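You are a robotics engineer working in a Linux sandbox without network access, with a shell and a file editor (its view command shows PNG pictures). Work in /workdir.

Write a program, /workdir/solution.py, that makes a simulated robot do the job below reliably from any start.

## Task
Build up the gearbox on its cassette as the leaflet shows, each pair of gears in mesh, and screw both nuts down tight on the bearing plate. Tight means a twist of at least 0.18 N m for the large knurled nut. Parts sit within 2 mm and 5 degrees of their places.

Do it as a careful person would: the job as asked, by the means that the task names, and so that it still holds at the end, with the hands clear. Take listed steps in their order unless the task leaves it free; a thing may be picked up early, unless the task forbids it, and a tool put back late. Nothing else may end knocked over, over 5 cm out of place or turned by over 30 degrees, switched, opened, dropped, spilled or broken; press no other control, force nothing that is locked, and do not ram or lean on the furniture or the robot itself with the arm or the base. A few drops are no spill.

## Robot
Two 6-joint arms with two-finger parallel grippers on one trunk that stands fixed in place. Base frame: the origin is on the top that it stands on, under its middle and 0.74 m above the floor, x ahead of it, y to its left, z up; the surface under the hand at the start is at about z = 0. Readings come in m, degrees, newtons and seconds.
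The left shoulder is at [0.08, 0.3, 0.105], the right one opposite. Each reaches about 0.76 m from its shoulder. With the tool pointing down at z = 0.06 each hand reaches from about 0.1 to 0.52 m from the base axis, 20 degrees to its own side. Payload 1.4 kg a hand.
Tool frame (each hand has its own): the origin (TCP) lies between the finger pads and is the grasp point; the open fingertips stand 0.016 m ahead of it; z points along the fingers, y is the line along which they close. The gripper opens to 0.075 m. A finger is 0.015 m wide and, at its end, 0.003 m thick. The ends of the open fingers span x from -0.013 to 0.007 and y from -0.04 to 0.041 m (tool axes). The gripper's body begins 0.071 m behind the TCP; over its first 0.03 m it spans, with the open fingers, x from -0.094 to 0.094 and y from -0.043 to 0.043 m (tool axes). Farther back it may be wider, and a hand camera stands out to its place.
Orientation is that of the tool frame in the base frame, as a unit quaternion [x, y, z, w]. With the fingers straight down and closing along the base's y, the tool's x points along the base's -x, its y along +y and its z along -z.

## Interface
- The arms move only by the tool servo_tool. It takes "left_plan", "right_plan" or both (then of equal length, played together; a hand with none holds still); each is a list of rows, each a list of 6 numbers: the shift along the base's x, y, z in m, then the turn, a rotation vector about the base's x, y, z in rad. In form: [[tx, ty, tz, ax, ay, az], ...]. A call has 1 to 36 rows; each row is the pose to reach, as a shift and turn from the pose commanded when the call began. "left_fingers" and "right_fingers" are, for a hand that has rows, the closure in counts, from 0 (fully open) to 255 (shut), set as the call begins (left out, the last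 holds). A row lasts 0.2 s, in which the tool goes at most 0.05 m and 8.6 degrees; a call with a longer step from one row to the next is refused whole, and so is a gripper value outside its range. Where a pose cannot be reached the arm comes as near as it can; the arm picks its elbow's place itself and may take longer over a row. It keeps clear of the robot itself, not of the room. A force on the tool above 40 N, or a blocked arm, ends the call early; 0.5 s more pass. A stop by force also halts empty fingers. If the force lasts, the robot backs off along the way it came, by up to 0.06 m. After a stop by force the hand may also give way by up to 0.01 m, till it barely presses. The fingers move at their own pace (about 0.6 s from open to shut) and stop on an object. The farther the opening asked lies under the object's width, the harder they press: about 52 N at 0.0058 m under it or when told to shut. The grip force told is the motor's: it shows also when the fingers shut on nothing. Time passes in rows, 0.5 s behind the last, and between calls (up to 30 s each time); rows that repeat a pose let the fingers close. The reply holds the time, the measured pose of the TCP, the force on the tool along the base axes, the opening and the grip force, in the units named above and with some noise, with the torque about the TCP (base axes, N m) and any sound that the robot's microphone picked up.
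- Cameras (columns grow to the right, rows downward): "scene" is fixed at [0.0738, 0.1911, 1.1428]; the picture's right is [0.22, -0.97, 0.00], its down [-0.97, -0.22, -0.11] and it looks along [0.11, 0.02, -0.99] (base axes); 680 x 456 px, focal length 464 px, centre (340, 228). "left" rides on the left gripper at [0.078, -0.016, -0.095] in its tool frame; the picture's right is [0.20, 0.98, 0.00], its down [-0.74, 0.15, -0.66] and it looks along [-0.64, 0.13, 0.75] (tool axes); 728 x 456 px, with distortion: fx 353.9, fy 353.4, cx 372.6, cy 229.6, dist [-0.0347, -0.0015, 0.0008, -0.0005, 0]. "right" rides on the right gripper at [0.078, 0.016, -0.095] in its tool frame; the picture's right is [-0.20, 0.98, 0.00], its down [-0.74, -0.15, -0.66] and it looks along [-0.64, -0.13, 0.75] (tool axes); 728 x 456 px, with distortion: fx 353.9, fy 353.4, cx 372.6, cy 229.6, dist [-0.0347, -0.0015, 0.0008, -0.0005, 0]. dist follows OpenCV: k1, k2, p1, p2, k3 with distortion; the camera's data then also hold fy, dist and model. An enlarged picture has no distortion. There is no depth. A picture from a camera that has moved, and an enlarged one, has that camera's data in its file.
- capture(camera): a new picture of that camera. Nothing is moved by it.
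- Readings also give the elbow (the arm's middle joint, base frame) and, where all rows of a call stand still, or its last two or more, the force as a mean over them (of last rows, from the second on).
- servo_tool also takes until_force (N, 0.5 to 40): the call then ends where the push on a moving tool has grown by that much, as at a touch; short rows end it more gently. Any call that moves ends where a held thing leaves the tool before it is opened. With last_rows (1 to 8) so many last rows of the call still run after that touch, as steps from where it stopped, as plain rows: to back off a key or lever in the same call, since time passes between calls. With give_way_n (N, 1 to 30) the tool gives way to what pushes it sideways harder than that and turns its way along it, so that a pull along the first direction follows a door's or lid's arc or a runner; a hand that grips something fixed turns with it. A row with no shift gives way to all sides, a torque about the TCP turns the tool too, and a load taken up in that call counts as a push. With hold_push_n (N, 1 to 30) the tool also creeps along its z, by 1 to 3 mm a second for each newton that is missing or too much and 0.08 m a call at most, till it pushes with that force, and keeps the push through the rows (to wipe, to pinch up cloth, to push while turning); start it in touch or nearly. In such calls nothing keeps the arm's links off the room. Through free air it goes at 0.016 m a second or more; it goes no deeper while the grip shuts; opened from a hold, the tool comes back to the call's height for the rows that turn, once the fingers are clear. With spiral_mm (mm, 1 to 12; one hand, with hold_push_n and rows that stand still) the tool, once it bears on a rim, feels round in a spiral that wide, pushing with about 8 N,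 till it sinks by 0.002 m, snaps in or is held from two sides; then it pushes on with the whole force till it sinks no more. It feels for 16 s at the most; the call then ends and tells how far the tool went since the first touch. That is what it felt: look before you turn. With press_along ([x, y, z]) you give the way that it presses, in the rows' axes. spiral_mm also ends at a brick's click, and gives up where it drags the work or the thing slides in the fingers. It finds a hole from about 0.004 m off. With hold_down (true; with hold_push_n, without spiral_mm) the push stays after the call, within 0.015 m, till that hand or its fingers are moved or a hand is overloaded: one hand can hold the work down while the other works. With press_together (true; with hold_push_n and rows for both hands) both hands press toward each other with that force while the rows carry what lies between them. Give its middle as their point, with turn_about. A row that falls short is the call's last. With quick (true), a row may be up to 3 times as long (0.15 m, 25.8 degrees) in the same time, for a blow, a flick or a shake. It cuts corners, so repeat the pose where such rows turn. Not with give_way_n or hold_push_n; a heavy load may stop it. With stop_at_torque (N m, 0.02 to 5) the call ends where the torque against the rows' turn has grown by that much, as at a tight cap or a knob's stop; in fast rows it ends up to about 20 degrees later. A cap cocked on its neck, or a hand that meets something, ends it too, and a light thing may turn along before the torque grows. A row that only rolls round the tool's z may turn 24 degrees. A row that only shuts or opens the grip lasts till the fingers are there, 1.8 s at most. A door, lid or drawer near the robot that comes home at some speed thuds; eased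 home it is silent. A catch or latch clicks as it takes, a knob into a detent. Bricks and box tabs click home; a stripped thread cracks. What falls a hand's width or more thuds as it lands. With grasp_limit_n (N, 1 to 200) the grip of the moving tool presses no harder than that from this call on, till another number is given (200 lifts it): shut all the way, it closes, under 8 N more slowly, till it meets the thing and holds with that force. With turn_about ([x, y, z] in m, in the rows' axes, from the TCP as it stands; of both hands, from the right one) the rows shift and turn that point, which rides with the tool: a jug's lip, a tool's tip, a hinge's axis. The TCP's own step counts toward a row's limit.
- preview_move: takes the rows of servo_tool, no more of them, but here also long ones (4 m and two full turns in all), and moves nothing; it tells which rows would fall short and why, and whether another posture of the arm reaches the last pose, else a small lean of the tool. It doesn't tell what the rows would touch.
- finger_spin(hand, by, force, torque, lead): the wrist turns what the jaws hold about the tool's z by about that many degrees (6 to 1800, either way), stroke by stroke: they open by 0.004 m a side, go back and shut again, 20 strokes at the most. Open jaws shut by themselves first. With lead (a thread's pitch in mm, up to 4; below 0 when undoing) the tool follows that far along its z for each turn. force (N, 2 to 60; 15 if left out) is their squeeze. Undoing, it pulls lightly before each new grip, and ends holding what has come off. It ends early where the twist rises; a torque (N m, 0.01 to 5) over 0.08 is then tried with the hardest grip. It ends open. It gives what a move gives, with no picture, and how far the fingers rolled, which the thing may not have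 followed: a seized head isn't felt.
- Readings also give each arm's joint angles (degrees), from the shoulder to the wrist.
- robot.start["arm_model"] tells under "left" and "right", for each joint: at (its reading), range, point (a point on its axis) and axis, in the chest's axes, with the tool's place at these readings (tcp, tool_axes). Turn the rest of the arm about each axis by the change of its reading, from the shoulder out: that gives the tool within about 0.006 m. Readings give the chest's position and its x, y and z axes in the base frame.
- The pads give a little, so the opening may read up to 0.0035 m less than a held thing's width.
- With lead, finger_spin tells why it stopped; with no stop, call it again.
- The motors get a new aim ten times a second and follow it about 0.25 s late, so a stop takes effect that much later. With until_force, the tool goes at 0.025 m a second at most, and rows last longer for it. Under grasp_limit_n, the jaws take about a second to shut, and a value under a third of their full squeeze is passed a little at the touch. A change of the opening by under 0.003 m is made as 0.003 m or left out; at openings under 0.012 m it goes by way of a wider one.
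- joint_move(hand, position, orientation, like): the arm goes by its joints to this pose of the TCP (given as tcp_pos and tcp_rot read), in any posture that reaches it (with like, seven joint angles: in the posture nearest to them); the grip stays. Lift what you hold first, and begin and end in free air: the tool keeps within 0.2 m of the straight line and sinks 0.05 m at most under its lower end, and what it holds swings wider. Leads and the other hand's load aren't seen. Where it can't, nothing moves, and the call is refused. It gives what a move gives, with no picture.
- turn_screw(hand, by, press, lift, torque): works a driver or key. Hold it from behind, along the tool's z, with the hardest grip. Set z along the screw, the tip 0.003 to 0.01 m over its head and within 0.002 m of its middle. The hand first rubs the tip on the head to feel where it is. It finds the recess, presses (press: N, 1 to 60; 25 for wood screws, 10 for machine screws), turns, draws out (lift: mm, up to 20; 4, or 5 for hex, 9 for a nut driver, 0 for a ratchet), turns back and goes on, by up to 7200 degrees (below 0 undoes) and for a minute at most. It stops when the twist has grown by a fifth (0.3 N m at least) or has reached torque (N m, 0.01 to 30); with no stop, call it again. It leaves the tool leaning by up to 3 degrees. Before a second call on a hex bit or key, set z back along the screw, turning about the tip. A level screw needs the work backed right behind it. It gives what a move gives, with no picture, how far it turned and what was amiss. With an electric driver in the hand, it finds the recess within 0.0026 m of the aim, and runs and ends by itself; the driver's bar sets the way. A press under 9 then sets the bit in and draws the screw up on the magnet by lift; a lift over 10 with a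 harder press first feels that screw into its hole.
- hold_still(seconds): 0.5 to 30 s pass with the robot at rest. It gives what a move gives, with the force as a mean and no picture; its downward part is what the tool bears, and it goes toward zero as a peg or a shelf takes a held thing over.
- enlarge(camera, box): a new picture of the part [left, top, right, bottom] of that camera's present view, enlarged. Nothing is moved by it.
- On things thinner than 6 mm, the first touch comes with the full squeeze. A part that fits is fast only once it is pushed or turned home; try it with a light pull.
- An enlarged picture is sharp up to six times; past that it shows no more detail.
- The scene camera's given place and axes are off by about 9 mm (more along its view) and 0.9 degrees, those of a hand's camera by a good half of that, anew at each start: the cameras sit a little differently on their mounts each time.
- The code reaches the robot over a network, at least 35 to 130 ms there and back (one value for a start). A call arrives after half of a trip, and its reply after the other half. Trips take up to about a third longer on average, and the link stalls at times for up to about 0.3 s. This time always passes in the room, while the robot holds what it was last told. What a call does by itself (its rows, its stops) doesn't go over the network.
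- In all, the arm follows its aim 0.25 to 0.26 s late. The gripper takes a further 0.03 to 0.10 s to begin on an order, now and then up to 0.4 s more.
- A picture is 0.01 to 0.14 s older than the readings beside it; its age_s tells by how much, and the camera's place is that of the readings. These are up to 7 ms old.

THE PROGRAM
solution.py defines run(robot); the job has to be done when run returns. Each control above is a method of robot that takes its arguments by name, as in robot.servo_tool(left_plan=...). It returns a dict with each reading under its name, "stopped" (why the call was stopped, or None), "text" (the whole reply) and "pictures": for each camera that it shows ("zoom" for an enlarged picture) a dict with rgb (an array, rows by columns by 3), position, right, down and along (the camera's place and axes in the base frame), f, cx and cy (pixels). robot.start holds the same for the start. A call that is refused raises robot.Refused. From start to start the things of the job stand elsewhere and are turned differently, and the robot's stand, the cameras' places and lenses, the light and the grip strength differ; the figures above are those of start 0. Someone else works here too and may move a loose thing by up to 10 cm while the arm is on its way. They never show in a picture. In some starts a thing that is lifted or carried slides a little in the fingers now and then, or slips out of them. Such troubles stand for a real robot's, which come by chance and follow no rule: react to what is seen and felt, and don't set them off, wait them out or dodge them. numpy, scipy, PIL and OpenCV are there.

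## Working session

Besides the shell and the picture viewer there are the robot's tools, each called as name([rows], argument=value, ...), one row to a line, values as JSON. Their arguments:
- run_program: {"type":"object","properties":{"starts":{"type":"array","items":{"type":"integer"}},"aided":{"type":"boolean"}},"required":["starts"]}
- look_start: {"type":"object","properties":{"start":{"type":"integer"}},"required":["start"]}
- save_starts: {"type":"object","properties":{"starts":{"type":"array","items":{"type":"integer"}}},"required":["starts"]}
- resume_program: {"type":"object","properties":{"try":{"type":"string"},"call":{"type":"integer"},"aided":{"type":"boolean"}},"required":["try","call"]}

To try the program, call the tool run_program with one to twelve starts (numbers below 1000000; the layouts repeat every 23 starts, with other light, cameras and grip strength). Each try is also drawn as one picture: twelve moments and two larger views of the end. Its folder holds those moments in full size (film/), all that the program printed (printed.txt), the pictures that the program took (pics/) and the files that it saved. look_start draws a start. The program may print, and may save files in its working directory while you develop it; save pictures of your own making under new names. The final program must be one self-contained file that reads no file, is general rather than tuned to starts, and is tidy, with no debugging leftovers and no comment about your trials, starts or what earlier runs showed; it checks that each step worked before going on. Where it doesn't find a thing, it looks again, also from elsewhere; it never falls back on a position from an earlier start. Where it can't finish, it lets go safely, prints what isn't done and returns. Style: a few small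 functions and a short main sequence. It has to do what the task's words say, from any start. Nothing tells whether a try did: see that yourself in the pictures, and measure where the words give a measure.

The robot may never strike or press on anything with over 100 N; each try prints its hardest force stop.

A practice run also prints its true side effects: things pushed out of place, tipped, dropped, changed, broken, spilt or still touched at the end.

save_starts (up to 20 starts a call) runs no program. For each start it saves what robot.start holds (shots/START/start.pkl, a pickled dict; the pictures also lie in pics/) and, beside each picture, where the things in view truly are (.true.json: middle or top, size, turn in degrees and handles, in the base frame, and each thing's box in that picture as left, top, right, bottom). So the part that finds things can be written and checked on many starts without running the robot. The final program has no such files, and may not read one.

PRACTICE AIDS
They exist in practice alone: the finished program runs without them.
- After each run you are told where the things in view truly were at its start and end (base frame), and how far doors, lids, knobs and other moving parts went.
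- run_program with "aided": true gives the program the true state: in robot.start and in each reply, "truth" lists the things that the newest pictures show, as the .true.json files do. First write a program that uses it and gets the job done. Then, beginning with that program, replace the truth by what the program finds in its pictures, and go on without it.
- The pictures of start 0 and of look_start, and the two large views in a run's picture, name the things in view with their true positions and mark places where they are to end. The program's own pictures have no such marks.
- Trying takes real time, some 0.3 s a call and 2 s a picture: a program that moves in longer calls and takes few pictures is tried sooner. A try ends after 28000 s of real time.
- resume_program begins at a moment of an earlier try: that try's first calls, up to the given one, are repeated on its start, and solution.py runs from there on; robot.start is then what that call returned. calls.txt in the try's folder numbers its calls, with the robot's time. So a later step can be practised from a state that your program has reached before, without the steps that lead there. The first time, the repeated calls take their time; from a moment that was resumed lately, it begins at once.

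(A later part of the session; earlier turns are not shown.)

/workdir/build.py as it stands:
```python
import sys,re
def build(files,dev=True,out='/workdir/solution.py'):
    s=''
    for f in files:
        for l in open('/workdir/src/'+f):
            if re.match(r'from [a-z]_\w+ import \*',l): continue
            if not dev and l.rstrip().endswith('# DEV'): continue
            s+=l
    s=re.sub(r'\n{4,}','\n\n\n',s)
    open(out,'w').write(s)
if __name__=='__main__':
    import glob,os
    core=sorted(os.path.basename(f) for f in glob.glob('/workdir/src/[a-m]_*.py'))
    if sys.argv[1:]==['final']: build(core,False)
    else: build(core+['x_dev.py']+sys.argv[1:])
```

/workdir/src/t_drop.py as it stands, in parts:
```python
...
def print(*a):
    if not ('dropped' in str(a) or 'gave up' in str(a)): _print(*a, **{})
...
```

run_program(starts=[85,73,108,96,86,87,88,89,90,91,92,93])

```text
start 85: the program ran to its end; ended at 1544 s after 1045 calls; force stops 0; side effects: none; picture: runs/041_start85/film.png
truly, at the start (base frame, m): ball bearing middle [0.138, -0.472, 0.005], turned -8.0 degrees; ball bearing middle [0.4, 0.086, 0.005], turned -53.0 degrees; input shaft middle [0.009, -0.169, 0.054], turned 59.0 degrees; output shaft middle [0.383, -0.19, 0.059], turned -80.0 degrees; white banded output gear middle [0.161, -0.318, 0.01], turned 99.0 degrees; yellow banded output gear middle [0.195, -0.635, 0.01], turned 162.0 degrees; yellow banded input gear middle [0.335, -0.044, 0.01], turned 175.0 degrees; red banded input gear middle [0.249, -0.121, 0.01], turned 116.0 degrees; blue banded output gear middle [0.298, -0.681, 0.01], turned -47.0 degrees; blue banded input gear middle [0.164, -0.176, 0.01], turned 94.0 degrees; bearing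 plate middle [0.332, -0.514, 0.006], turned 33.0 degrees; large knurled nut middle [0.379, -0.373, 0.008], turned 54.0 degrees; large knurled nut middle [0.024, -0.418, 0.008], turned -45.0 degrees; ignition module middle [0.327, 0.198, 0.031], turned -90.0 degrees; ignition holder middle [0.327, 0.198, 0.007], turned -90.0 degrees; shaft block middle [0.378, -0.164, 0.012], turned -80.0 degrees
truly, at the end (base frame, m): ball bearing middle [0.262, -0.269, 0.023], turned -12.0 degrees; input shaft middle [0.262, -0.269, 0.063], turned -91.0 degrees; output shaft middle [0.262, -0.315, 0.063], turned -102.0 degrees; white banded output gear middle [0.262, -0.315, 0.04], turned 95.0 degrees; yellow banded output gear middle [0.262, -0.315, 0.059], turned -121.0 degrees; yellow banded input gear middle [0.262, -0.269, 0.059], turned 110.0 degrees; red banded output gear middle [0.262, -0.315, 0.078], turned -51.0 degrees; red banded input gear middle [0.262, -0.269, 0.078], turned 68.0 degrees; blue banded output gear middle [0.262, -0.315, 0.097], turned -2.0 degrees; blue banded input gear middle [0.262, -0.269, 0.097], turned 76.0 degrees; bearing plate middle [0.262, -0.296, 0.113], turned -90.0 degrees; large knurled nut middle [0.262, -0.226, 0.126], turned 60.0 degrees; large knurled nut middle [0.262, -0.366, 0.126], turned 30.0 degrees
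white output gear: no free way for the right arm; trying again
white output gear: no free way for the right arm; trying again

start 73: the program ran to its end; ended at 1367 s after 874 calls; force stops 0; side effects: none; picture: runs/041_start73/film.png
truly, at the start (base frame, m): ball bearing middle [0.358, 0.217, 0.005], turned -7.0 degrees; ball bearing middle [0.414, 0.233, 0.005], turned -93.0 degrees; input shaft middle [0.233, 0.351, 0.012], turned -91.0 degrees; output shaft middle [0.337, 0.28, 0.059], turned -90.0 degrees; white banded output gear middle [0.414, -0.022, 0.01], turned -77.0 degrees; yellow banded output gear middle [0.125, -0.181, 0.01], turned 135.0 degrees; yellow banded input gear middle [0.109, 0.176, 0.01], turned 94.0 degrees; red banded output gear middle [0.34, -0.222, 0.01], turned 9.0 degrees; red banded input gear middle [0.223, 0.457, 0.01], turned 66.0 degrees; blue banded output gear middle [0.395, -0.129, 0.01], turned 140.0 degrees; blue banded input gear middle [0.12, 0.021, 0.01], turned -51.0 degrees; bearing plate middle [0.227, -0.23, 0.006], turned -95.0 degrees; large knurled nut middle [0.445, 0.141, 0.008], turned 56.0 degrees; large knurled nut middle [0.416, 0.31, 0.008], turned -167.0 degrees; shaft block middle [0.337, 0.307, 0.012], turned -90.0 degrees; gearbox leaflet middle [0.581, 0.108, 0.133], turned -90.0 degrees
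truly, at the end (base frame, m): ball bearing middle [0.262, 0.131, 0.023], turned -174.0 degrees; ball bearing middle [0.262, 0.085, 0.023], turned -45.0 degrees; input shaft middle [0.262, 0.131, 0.063], turned 81.0 degrees; output shaft middle [0.262, 0.085, 0.063], turned -122.0 degrees; white banded output gear middle [0.262, 0.085, 0.04], turned -103.0 degrees; yellow banded output gear middle [0.262, 0.085, 0.059], turned -180.0 degrees; yellow banded input gear middle [0.262, 0.131, 0.059], turned 25.0 degrees; red banded output gear middle [0.262, 0.085, 0.078], turned 56.0 degrees; red banded input gear middle [0.262, 0.131, 0.078], turned -4.0 degrees; blue banded output gear middle [0.262, 0.085, 0.097], turned 147.0 degrees; blue banded input gear middle [0.262, 0.131, 0.097], turned -15.0 degrees; bearing plate middle [0.262, 0.104, 0.113], turned -90.0 degrees; large knurled nut middle [0.262, 0.174, 0.126], turned -30.0 degrees; large knurled nut middle [0.262, 0.034, 0.126], turned 55.0 degrees
bearing: the left arm was stopped on its way; trying again
white output gear: the part is not where it was; trying again

start 108: the program ran to its end; ended at 1292 s after 809 calls; force stops 0; side effects: none; picture: runs/041_start108/film.png
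truly, at the start (base frame, m): ball bearing middle [0.4, 0.086, 0.005], turned -53.0 degrees; input shaft middle [0.009, -0.169, 0.054], turned 59.0 degrees; output shaft middle [0.383, -0.19, 0.059], turned -80.0 degrees; white banded output gear middle [0.161, -0.318, 0.01], turned 99.0 degrees; yellow banded output gear middle [0.195, -0.635, 0.01], turned 162.0 degrees; yellow banded input gear middle [0.335, -0.044, 0.01], turned 175.0 degrees; red banded input gear middle [0.249, -0.121, 0.01], turned 116.0 degrees; blue banded output gear middle [0.298, -0.681, 0.01], turned -47.0 degrees; blue banded input gear middle [0.164, -0.176, 0.01], turned 94.0 degrees; bearing plate middle [0.332, -0.514, 0.006], turned 33.0 degrees; large knurled nut middle [0.379, -0.373, 0.008], turned 54.0 degrees; large knurled nut middle [0.024, -0.418, 0.008], turned -45.0 degrees; ignition module middle [0.327, 0.198, 0.031], turned -90.0 degrees; ignition holder middle [0.327, 0.198, 0.007], turned -90.0 degrees; shaft block middle [0.378, -0.164, 0.012], turned -80.0 degrees; fuse panel leaflet middle [0.541, 0.388, 0.133], turned -90.0 degrees
truly, at the end (base frame, m): ball bearing middle [0.262, -0.269, 0.023], turned -12.0 degrees; input shaft middle [0.262, -0.269, 0.063], turned -78.0 degrees; output shaft middle [0.262, -0.315, 0.063], turned -106.0 degrees; white banded output gear middle [0.262, -0.315, 0.04], turned 156.0 degrees; yellow banded output gear middle [0.262, -0.315, 0.059], turned -111.0 degrees; yellow banded input gear middle [0.262, -0.269, 0.059], turned 116.0 degrees; red banded output gear middle [0.262, -0.315, 0.078], turned -44.0 degrees; red banded input gear middle [0.262, -0.269, 0.078], turned 62.0 degrees; blue banded output gear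 middle [0.262, -0.315, 0.097], turned 4.0 degrees; blue banded input gear middle [0.262, -0.269, 0.097], turned 70.0 degrees; bearing plate middle [0.262, -0.296, 0.113], turned -90.0 degrees; large knurled nut middle [0.262, -0.226, 0.126], turned 60.0 degrees; large knurled nut middle [0.262, -0.366, 0.126], turned 32.0 degrees

start 96: the program ran to its end; ended at 1205 s after 878 calls; force stops 0; side effects: none; picture: runs/041_start96/film.png
truly, at the start (base frame, m): ball bearing middle [0.358, 0.217, 0.005], turned -7.0 degrees; ball bearing middle [0.414, 0.233, 0.005], turned -93.0 degrees; input shaft middle [0.233, 0.351, 0.012], turned -91.0 degrees; output shaft middle [0.337, 0.28, 0.059], turned -90.0 degrees; white banded output gear middle [0.414, -0.022, 0.01], turned -77.0 degrees; yellow banded output gear middle [0.125, -0.181, 0.01], turned 135.0 degrees; yellow banded input gear middle [0.109, 0.176, 0.01], turned 94.0 degrees; red banded output gear middle [0.34, -0.222, 0.01], turned 9.0 degrees; red banded input gear middle [0.223, 0.457, 0.01], turned 66.0 degrees; blue banded output gear middle [0.395, -0.129, 0.01], turned 140.0 degrees; blue banded input gear middle [0.12, 0.021, 0.01], turned -51.0 degrees; bearing plate middle [0.227, -0.23, 0.006], turned -95.0 degrees; large knurled nut middle [0.445, 0.141, 0.008], turned 56.0 degrees; large knurled nut middle [0.416, 0.31, 0.008], turned -167.0 degrees; shaft block middle [0.337, 0.307, 0.012], turned -90.0 degrees; gearbox leaflet middle [0.581, 0.108, 0.133], turned -90.0 degrees
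truly, at the end (base frame, m): ball bearing middle [0.262, 0.085, 0.023], turned 29.0 degrees; ball bearing middle [0.262, 0.131, 0.023], turned -123.0 degrees; input shaft middle [0.262, 0.131, 0.063], turned 86.0 degrees; output shaft middle [0.262, 0.085, 0.063], turned -125.0 degrees; white banded output gear middle [0.262, 0.085, 0.04], turned -127.0 degrees; yellow banded output gear middle [0.262, 0.085, 0.059], turned -169.0 degrees; yellow banded input gear middle [0.262, 0.131, 0.059], turned 24.0 degrees; red banded output gear middle [0.262, 0.085, 0.078], turned 64.0 degrees; red banded input gear middle [0.262, 0.131, 0.078], turned 1.0 degrees; blue banded output gear middle [0.262, 0.085, 0.097], turned 144.0 degrees; blue banded input gear middle [0.262, 0.131, 0.097], turned -13.0 degrees; bearing plate middle [0.262, 0.104, 0.113], turned -90.0 degrees; large knurled nut middle [0.262, 0.034, 0.126], turned -51.0 degrees; large knurled nut middle [0.262, 0.174, 0.126], turned 90.0 degrees
white output gear: the left arm was stopped on its way; trying again

start 86: the program ran to its end; ended at 1147 s after 644 calls; force stops 0; side effects: none; picture: runs/041_start86/film.png
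truly, at the start (base frame, m): ball bearing middle [0.228, 0.431, 0.005], turned 19.0 degrees; ball bearing middle [0.294, 0.27, 0.005], turned -43.0 degrees; input shaft middle [0.182, 0.256, 0.054], turned -157.0 degrees; output shaft middle [0.406, 0.285, 0.059], turned -85.0 degrees; white banded output gear middle [0.309, -0.037, 0.01], turned -55.0 degrees; yellow banded output gear middle [0.246, -0.147, 0.01], turned 52.0 degrees; yellow banded input gear middle [0.407, 0.136, 0.01], turned 65.0 degrees; red banded output gear middle [0.091, -0.071, 0.01], turned -60.0 degrees; red banded input gear middle [0.213, 0.318, 0.01], turned 96.0 degrees; blue banded output gear middle [0.259, -0.236, 0.01], turned -89.0 degrees; blue banded input gear middle [0.114, 0.106, 0.01], turned 67.0 degrees; bearing plate middle [0.396, -0.086, 0.006], turned -88.0 degrees; large knurled nut middle [0.337, 0.141, 0.008], turned 139.0 degrees; large knurled nut middle [0.178, -0.057, 0.008], turned 122.0 degrees; shaft block middle [0.404, 0.312, 0.012], turned -85.0 degrees; gearbox leaflet middle [0.557, 0.079, 0.133], turned -92.0 degrees
truly, at the end (base frame, m): ball bearing middle [0.262, 0.131, 0.023], turned -58.0 degrees; input shaft middle [0.262, 0.131, 0.063], turned 175.0 degrees; output shaft middle [0.262, 0.085, 0.063], turned -127.0 degrees; white banded output gear middle [0.262, 0.085, 0.04], turned -97.0 degrees; yellow banded output gear middle [0.262, 0.085, 0.059], turned 66.0 degrees; yellow banded input gear middle [0.262, 0.131, 0.059], turned 26.0 degrees; red banded output gear middle [0.262, 0.085, 0.078], turned 135.0 degrees; red banded input gear middle [0.262, 0.131, 0.078], turned 3.0 degrees; blue banded output gear middle [0.262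, 0.085, 0.097], turned -71.0 degrees; blue banded input gear middle [0.262, 0.131, 0.097], turned 93.0 degrees; bearing plate middle [0.262, 0.104, 0.113], turned -90.0 degrees; large knurled nut middle [0.262, 0.174, 0.126], turned -15.0 degrees; large knurled nut middle [0.262, 0.034, 0.126], turned 86.0 degrees

start 87: the program ran to its end; ended at 1235 s after 691 calls; force stops 0; side effects: none; picture: runs/041_start87/film.png
truly, at the start (base frame, m): ball bearing middle [0.419, -0.262, 0.005], turned -48.0 degrees; ball bearing middle [0.311, -0.097, 0.005], turned 45.0 degrees; input shaft middle [0.49, -0.282, 0.054], turned -169.0 degrees; output shaft middle [0.463, -0.095, 0.059], turned -88.0 degrees; white banded output gear middle [0.383, -0.404, 0.01], turned -89.0 degrees; yellow banded output gear middle [0.2, -0.276, 0.01], turned 111.0 degrees; yellow banded input gear middle [0.247, -0.08, 0.01], turned -89.0 degrees; red banded input gear middle [0.328, 0.116, 0.01], turned 8.0 degrees; blue banded output gear middle [0.174, -0.542, 0.01], turned 149.0 degrees; blue banded input gear middle [0.14, -0.082, 0.01], turned -101.0 degrees; bearing plate middle [0.355, -0.545, 0.006], turned 60.0 degrees; large knurled nut middle [0.126, -0.208, 0.008], turned -28.0 degrees; large knurled nut middle [0.42, -0.186, 0.008], turned 46.0 degrees; ignition module middle [0.377, 0.248, 0.031], turned -90.0 degrees; ignition holder middle [0.377, 0.248, 0.007], turned -90.0 degrees; relay holder middle [0.264, 0.238, 0.007], turned -90.0 degrees
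truly, at the end (base frame, m): ball bearing middle [0.312, -0.219, 0.023], turned -36.0 degrees; input shaft middle [0.312, -0.219, 0.063], turned -138.0 degrees; output shaft middle [0.312, -0.265, 0.063], turned -105.0 degrees; white banded output gear middle [0.312, -0.265, 0.04], turned 17.0 degrees; yellow banded output gear middle [0.312, -0.265, 0.059], turned 150.0 degrees; yellow banded input gear middle [0.313, -0.219, 0.059], turned -55.0 degrees; red banded output gear middle [0.312, -0.265, 0.078], turned 62.0 degrees; red banded input gear middle [0.313, -0.219, 0.078], turned 1.0 degrees; blue banded output gear middle [0.312, -0.265, 0.097], turned -130.0 degrees; blue banded input gear middle [0.312, -0.219, 0.097], turned -167.0 degrees; bearing plate middle [0.312, -0.246, 0.113], turned -90.0 degrees; large knurled nut middle [0.312, -0.176, 0.126], turned -85.0 degrees; large knurled nut middle [0.312, -0.316, 0.126], turned 5.0 degrees

start 88: the program ran to its end; ended at 1219 s after 674 calls; force stops 0; side effects: none; picture: runs/041_start88/film.png
truly, at the start (base frame, m): ball bearing middle [0.475, 0.241, 0.005], turned 103.0 degrees; input shaft middle [0.294, 0.408, 0.054], turned -177.0 degrees; output shaft middle [0.431, 0.332, 0.059], turned -95.0 degrees; white banded output gear middle [0.377, 0.007, 0.01], turned -172.0 degrees; yellow banded output gear middle [0.265, -0.22, 0.01], turned -91.0 degrees; yellow banded input gear middle [0.443, 0.133, 0.01], turned 108.0 degrees; red banded output gear middle [0.102, -0.049, 0.01], turned -24.0 degrees; red banded input gear middle [0.321, 0.471, 0.01], turned -179.0 degrees; blue banded output gear middle [0.176, 0.167, 0.01], turned -163.0 degrees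; blue banded input gear middle [0.219, 0.447, 0.01], turned -103.0 degrees; bearing plate middle [0.375, -0.17, 0.006], turned -78.0 degrees; large knurled nut middle [0.274, 0.307, 0.008], turned 43.0 degrees; large knurled nut middle [0.185, 0.056, 0.008], turned -26.0 degrees; shaft block middle [0.433, 0.359, 0.012], turned -95.0 degrees; gearbox leaflet middle [0.627, 0.18, 0.133], turned -86.0 degrees; blue relay middle [0.294, 0.608, 0.022], turned -90.0 degrees
truly, at the end (base frame, m): ball bearing middle [0.312, 0.135, 0.023], turned -117.0 degrees; ball bearing middle [0.312, 0.181, 0.023], turned -114.0 degrees; input shaft middle [0.312, 0.181, 0.063], turned 141.0 degrees; output shaft middle [0.312, 0.135, 0.063], turned -134.0 degrees; white banded output gear middle [0.312, 0.135, 0.04], turned 145.0 degrees; yellow banded output gear middle [0.312, 0.135, 0.059], turned -31.0 degrees; yellow banded input gear middle [0.312, 0.181, 0.059], turned 84.0 degrees; red banded output gear middle [0.312, 0.135, 0.078], turned 23.0 degrees; red banded input gear middle [0.312, 0.181, 0.078], turned 118.0 degrees; blue banded output gear middle [0.312, 0.135, 0.097], turned -175.0 degrees; blue banded input gear middle [0.312, 0.181, 0.097], turned -170.0 degrees; bearing plate middle [0.312, 0.154, 0.113], turned -90.0 degrees; large knurled nut middle [0.312, 0.224, 0.126], turned -70.0 degrees; large knurled nut middle [0.312, 0.084, 0.126], turned -70.0 degrees
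plate: the part needs another grasp; trying again

start 89: the program ran to its end; ended at 1132 s after 666 calls; force stops 0; side effects: none; picture: runs/041_start89/film.png
truly, at the start (base frame, m): ball bearing middle [0.354, 0.496, 0.005], turned 67.0 degrees; ball bearing middle [0.146, 0.089, 0.005], turned -94.0 degrees; input shaft middle [0.44, 0.318, 0.054], turned 131.0 degrees; output shaft middle [0.415, 0.198, 0.059], turned -102.0 degrees; white banded output gear middle [0.335, -0.114, 0.01], turned -95.0 degrees; yellow banded output gear middle [0.341, -0.283, 0.01], turned 163.0 degrees; yellow banded input gear middle [0.423, 0.408, 0.01], turned 69.0 degrees; red banded output gear middle [0.192, 0.017, 0.01], turned -43.0 degrees; red banded input gear middle [0.25, 0.255, 0.01], turned -23.0 degrees; blue banded output gear middle [0.197, -0.073, 0.01], turned -118.0 degrees; blue banded input gear middle [0.295, 0.331, 0.01], turned 102.0 degrees; bearing plate middle [0.452, 0.034, 0.006], turned -58.0 degrees; large knurled nut middle [0.204, 0.34, 0.008], turned 140.0 degrees; shaft block middle [0.42, 0.225, 0.012], turned -102.0 degrees; gearbox leaflet middle [0.631, 0.108, 0.133], turned -90.0 degrees; blue relay middle [0.294, 0.558, 0.022], turned -90.0 degrees
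truly, at the end (base frame, m): ball bearing middle [0.312, 0.085, 0.023], turned 110.0 degrees; ball bearing middle [0.312, 0.131, 0.023], turned -73.0 degrees; input shaft middle [0.312, 0.131, 0.063], turned 100.0 degrees; output shaft middle [0.312, 0.085, 0.063], turned -130.0 degrees; white banded output gear middle [0.312, 0.085, 0.04], turned -111.0 degrees; yellow banded output gear middle [0.312, 0.085, 0.059], turned -161.0 degrees; yellow banded input gear middle [0.312, 0.131, 0.059], turned -33.0 degrees; red banded output gear middle [0.312, 0.085, 0.078], turned -22.0 degrees; red banded input gear middle [0.312, 0.131, 0.078], turned -85.0 degrees; blue banded output gear middle [0.312, 0.085, 0.097], turned -94.0 degrees; blue banded input gear middle [0.312, 0.131, 0.097], turned 71.0 degrees; bearing plate middle [0.312, 0.104, 0.113], turned -90.0 degrees; large knurled nut middle [0.312, 0.034, 0.126], turned -23.0 degrees; large knurled nut middle [0.312, 0.174, 0.126], turned 61.0 degrees
yellow output gear: the part is not where it was; trying again
blue input gear: the part is not where it was; trying again

start 90: the program ran to its end; ended at 1131 s after 650 calls; force stops 0; side effects: none; picture: runs/041_start90/film.png
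truly, at the start (base frame, m): ball bearing middle [0.428, -0.232, 0.005], turned -87.0 degrees; ball bearing middle [0.417, -0.139, 0.005], turned -19.0 degrees; input shaft middle [0.35, 0.088, 0.054], turned -149.0 degrees; output shaft middle [0.467, -0.045, 0.059], turned -84.0 degrees; white banded output gear middle [0.434, -0.599, 0.01], turned 10.0 degrees; yellow banded output gear middle [0.19, -0.401, 0.01], turned 122.0 degrees; yellow banded input gear middle [0.134, -0.108, 0.01], turned -73.0 degrees; red banded output gear middle [0.441, -0.505, 0.01], turned -22.0 degrees; red banded input gear middle [0.167, -0.218, 0.01], turned 96.0 degrees; blue banded output gear middle [0.218, -0.621, 0.01], turned -161.0 degrees; bearing plate middle [0.374, -0.403, 0.006], turned 15.0 degrees; large knurled nut middle [0.235, -0.03, 0.008], turned 134.0 degrees; large knurled nut middle [0.357, -0.087, 0.008], turned -65.0 degrees; ignition module middle [0.377, 0.248, 0.031], turned -90.0 degrees; ignition holder middle [0.377, 0.248, 0.007], turned -90.0 degrees; flasher relay middle [0.294, 0.268, 0.026], turned -90.0 degrees
truly, at the end (base frame, m): ball bearing middle [0.312, -0.219, 0.023], turned -138.0 degrees; input shaft middle [0.312, -0.219, 0.063], turned 167.0 degrees; output shaft middle [0.312, -0.265, 0.063], turned -106.0 degrees; white banded output gear middle [0.312, -0.265, 0.04], turned 135.0 degrees; yellow banded output gear middle [0.312, -0.265, 0.059], turned -157.0 degrees; yellow banded input gear middle [0.312, -0.219, 0.059], turned -123.0 degrees; red banded output gear middle [0.312, -0.265, 0.078], turned 16.0 degrees; red banded input gear middle [0.312, -0.219, 0.078], turned 92.0 degrees; blue banded output gear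 middle [0.312, -0.265, 0.097], turned -95.0 degrees; blue banded input gear middle [0.312, -0.219, 0.097], turned 115.0 degrees; bearing plate middle [0.312, -0.246, 0.113], turned -90.0 degrees; large knurled nut middle [0.312, -0.176, 0.126], turned 42.0 degrees; large knurled nut middle [0.312, -0.316, 0.126], turned -163.0 degrees

start 91: the program ran to its end; ended at 1285 s after 823 calls; force stops 0; side effects: none; picture: runs/041_start91/film.png
truly, at the start (base frame, m): ball bearing middle [0.256, 0.295, 0.005], turned 170.0 degrees; ball bearing middle [0.466, 0.207, 0.005], turned -147.0 degrees; input shaft middle [0.443, 0.142, 0.054], turned -38.0 degrees; output shaft middle [0.437, 0.316, 0.059], turned -86.0 degrees; white banded output gear middle [0.306, -0.059, 0.01], turned 5.0 degrees; yellow banded output gear middle [0.146, -0.078, 0.01], turned -50.0 degrees; yellow banded input gear middle [0.261, 0.465, 0.01], turned 86.0 degrees; red banded output gear middle [0.151, 0.11, 0.01], turned -174.0 degrees; red banded input gear middle [0.386, 0.239, 0.01], turned 166.0 degrees; blue banded output gear middle [0.212, 0.186, 0.01], turned 4.0 degrees; blue banded input gear middle [0.176, 0.268, 0.01], turned -16.0 degrees; bearing plate middle [0.396, -0.201, 0.006], turned -96.0 degrees; large knurled nut middle [0.383, -0.08, 0.008], turned 31.0 degrees; large knurled nut middle [0.482, 0.012, 0.008], turned -178.0 degrees; shaft block middle [0.436, 0.343, 0.012], turned -86.0 degrees; gearbox leaflet middle [0.616, 0.163, 0.133], turned -88.0 degrees
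truly, at the end (base frame, m): ball bearing middle [0.312, 0.181, 0.023], turned 139.0 degrees; input shaft middle [0.312, 0.181, 0.063], turned -30.0 degrees; output shaft middle [0.312, 0.135, 0.063], turned -113.0 degrees; white banded output gear middle [0.312, 0.135, 0.04], turned -5.0 degrees; yellow banded output gear middle [0.312, 0.135, 0.059], turned -5.0 degrees; yellow banded input gear middle [0.312, 0.181, 0.059], turned -22.0 degrees; red banded output gear middle [0.312, 0.135, 0.078], turned -156.0 degrees; red banded input gear middle [0.312, 0.181, 0.078], turned 144.0 degrees; blue banded output gear middle [0.312, 0.135, 0.097], turned -6.0 degrees; blue banded input gear middle [0.312, 0.181, 0.097], turned -84.0 degrees; bearing plate middle [0.312, 0.154, 0.113], turned -90.0 degrees; large knurled nut middle [0.312, 0.084, 0.126], turned -14.0 degrees; large knurled nut middle [0.312, 0.224, 0.126], turned 125.0 degrees
red output gear: the left arm was stopped on its way; trying again

start 92: the program ran to its end; ended at 1224 s after 741 calls; force stops 0; side effects: none; picture: runs/041_start92/film.png
truly, at the start (base frame, m): ball bearing middle [0.159, 0.415, 0.005], turned -167.0 degrees; ball bearing middle [0.274, 0.02, 0.005], turned 62.0 degrees; input shaft middle [0.365, 0.303, 0.054], turned -17.0 degrees; output shaft middle [0.446, 0.334, 0.059], turned -115.0 degrees; white banded output gear middle [0.44, 0.036, 0.01], turned -121.0 degrees; yellow banded output gear middle [0.18, -0.101, 0.01], turned 68.0 degrees; yellow banded input gear middle [0.461, 0.164, 0.01], turned -123.0 degrees; red banded output gear middle [0.383, -0.112, 0.01], turned 109.0 degrees; red banded input gear middle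 [0.443, 0.515, 0.01], turned -26.0 degrees; blue banded output gear middle [0.175, 0.208, 0.01], turned -126.0 degrees; bearing plate middle [0.552, -0.146, 0.006], turned -97.0 degrees; large knurled nut middle [0.371, 0.439, 0.008], turned -44.0 degrees; large knurled nut middle [0.329, -0.041, 0.008], turned 131.0 degrees; shaft block middle [0.457, 0.359, 0.012], turned -115.0 degrees; gearbox leaflet middle [0.623, 0.217, 0.133], turned -93.0 degrees; blue relay middle [0.294, 0.608, 0.022], turned -90.0 degrees
truly, at the end (base frame, m): input shaft middle [0.312, 0.181, 0.063], turned -39.0 degrees; output shaft middle [0.312, 0.135, 0.063], turned -155.0 degrees; white banded output gear middle [0.312, 0.135, 0.04], turned -143.0 degrees; yellow banded output gear middle [0.312, 0.135, 0.059], turned 110.0 degrees; yellow banded input gear middle [0.312, 0.181, 0.059], turned -176.0 degrees; red banded output gear middle [0.312, 0.135, 0.078], turned 134.0 degrees; red banded input gear middle [0.312, 0.181, 0.078], turned -116.0 degrees; blue banded output gear middle [0.312, 0.135, 0.097], turned -166.0 degrees; blue banded input gear middle [0.312, 0.181, 0.097], turned 1.0 degrees; bearing plate middle [0.312, 0.154, 0.113], turned -90.0 degrees; large knurled nut middle [0.312, 0.084, 0.126], turned 175.0 degrees; large knurled nut middle [0.312, 0.224, 0.126], turned 108.0 degrees

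start 93: the program ran to its end; ended at 1202 s after 866 calls; force stops 0; side effects: none; picture: runs/041_start93/film.png
truly, at the start (base frame, m): ball bearing middle [0.206, 0.491, 0.005], turned 54.0 degrees; ball bearing middle [0.448, 0.165, 0.005], turned 146.0 degrees; input shaft middle [0.187, 0.169, 0.054], turned 173.0 degrees; output shaft middle [0.47, 0.235, 0.059], turned -64.0 degrees; white banded output gear middle [0.388, -0.021, 0.01], turned 2.0 degrees; yellow banded input gear middle [0.464, 0.419, 0.01], turned 86.0 degrees; red banded output gear middle [0.274, -0.05, 0.01], turned 77.0 degrees; red banded input gear middle [0.21, 0.328, 0.01], turned 90.0 degrees; blue banded output gear middle [0.473, 0.093, 0.01], turned 132.0 degrees; blue banded input gear middle [0.314, 0.371, 0.01], turned -155.0 degrees; bearing plate middle [0.473, -0.041, 0.006], turned -93.0 degrees; large knurled nut middle [0.246, 0.183, 0.008], turned 148.0 degrees; large knurled nut middle [0.376, 0.244, 0.008], turned -26.0 degrees; shaft block middle [0.458, 0.259, 0.012], turned -64.0 degrees; gearbox leaflet middle [0.629, 0.215, 0.133], turned -92.0 degrees; blue relay middle [0.294, 0.608, 0.022], turned -90.0 degrees
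truly, at the end (base frame, m): ball bearing middle [0.312, 0.181, 0.023], turned 121.0 degrees; input shaft middle [0.312, 0.181, 0.063], turned 178.0 degrees; output shaft middle [0.312, 0.135, 0.063], turned -89.0 degrees; white banded output gear middle [0.312, 0.135, 0.04], turned -33.0 degrees; yellow banded output gear middle [0.312, 0.135, 0.059], turned 64.0 degrees; yellow banded input gear middle [0.312, 0.181, 0.059], turned -14.0 degrees; red banded output gear middle [0.312, 0.135, 0.078], turned 99.0 degrees; red banded input gear middle [0.312, 0.181, 0.078], turned -6.0 degrees; blue banded output gear middle [0.312, 0.135, 0.097], turned 129.0 degrees; blue banded input gear middle [0.312, 0.181, 0.097], turned 165.0 degrees; bearing plate middle [0.312, 0.154, 0.113], turned -90.0 degrees; large knurled nut middle [0.312, 0.084, 0.126], turned -100.0 degrees; large knurled nut middle [0.312, 0.224, 0.126], turned -88.0 degrees
```

```bash
cd /workdir
for d in runs/041_*; do echo $d $(grep ^tighten $d/log.txt | python3 -c "
import sys,re
for l in sys.stdin:
    v=eval(l[8:]); print(round(sum(sorted(v)[-4:])/4,2),end=' ')
"); done; cat lg.sh; ls runs/041_start85 | head -5
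```

```text
runs/041_start108 0.56 0.06 0.39
runs/041_start73 0.42 0.49
runs/041_start85 0.08 0.06 0.43 0.57
runs/041_start86 0.46 0.49
runs/041_start87 0.49 0.36
runs/041_start88 0.44 0.5
runs/041_start89 0.44 0.41
runs/041_start90 0.29 0.4 0.33
runs/041_start91 0.4 0.45
runs/041_start92 0.37 0.44
runs/041_start93 0.57 0.41
runs/041_start96 0.47 0.4
#!/bin/bash
# lg.sh run [from-pattern]
grep -vE "^  t|^route|solved|^sighting|^mount|^spot|   miss" runs/$1/log.txt | sed -E 's/ +/ /g' | cut -c1-${W:-150}
calls.txt
film
film.png
kept.pkl
log.txt
```

View /workdir/runs/041_start85/film.png

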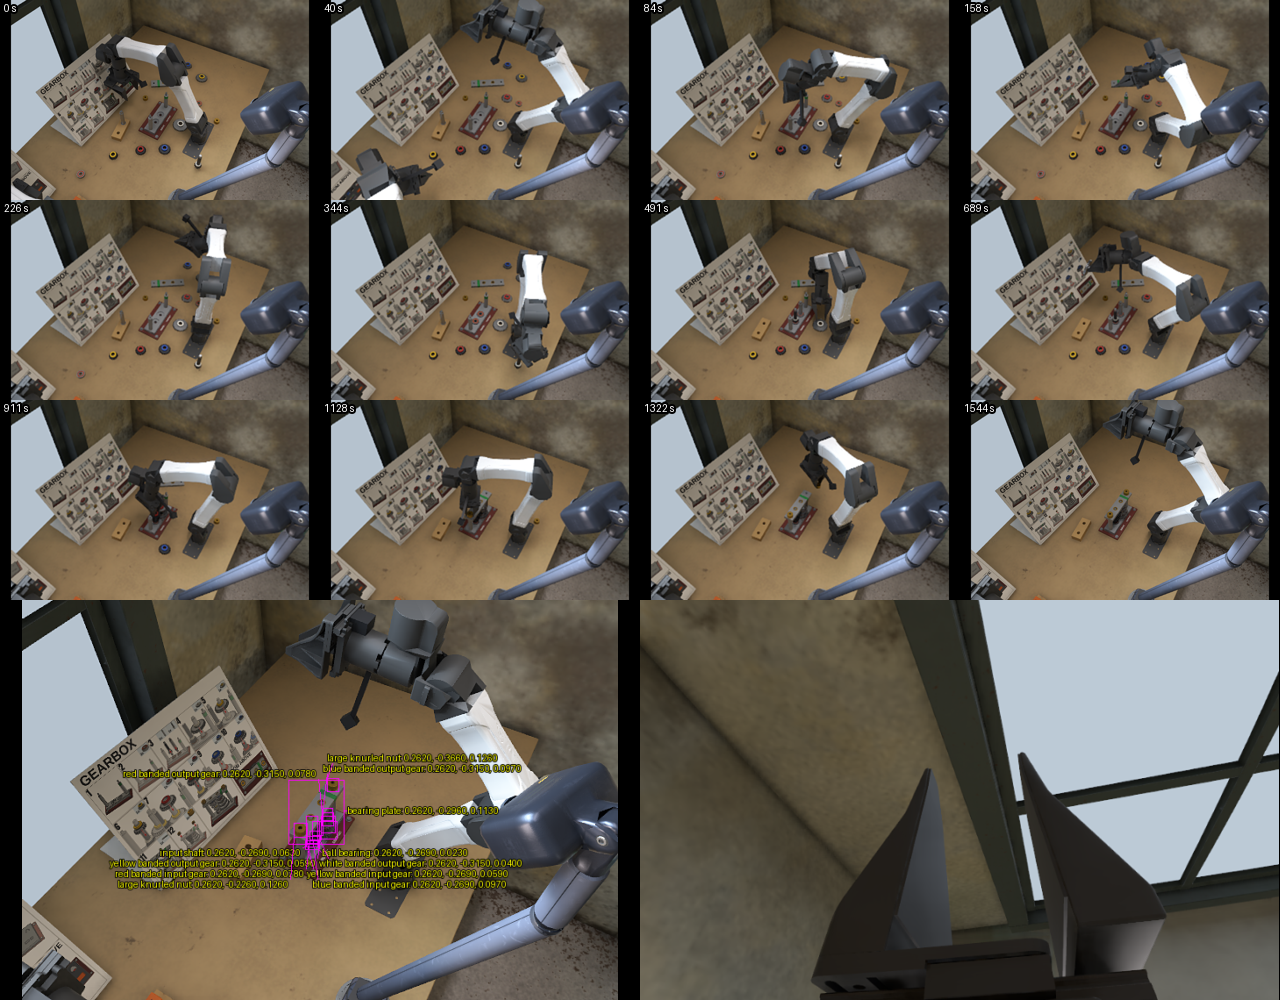

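```bash
cd /workdir && python3 build.py t_drop.py && tail -32 solution.py | head -12
```

```text
    except Setback as why: say('STOPPED', why)
    checkpoint(bench, 'END')
def spy(arm):
    if 'truth' not in arm.robot.start: return ''
    r = arm.robot.r.capture(camera=arm.name); arm.robot.calls += 1
    return [(t['centre'][2], t['yaw']) for t in r['truth'] if 'nut' in t['name']]
def mount(bench, part):
    insist(bench, part.name, advance, part); bench.add(part)
_travel, _search, DROPPED, MISSES = Bench.travel, search, set(), [0]
RNG = np.random.default_rng()
def travel(bench, arm, goal, opening=None):
    if arm.load and id(arm.load[0]) not in DROPPED:
```

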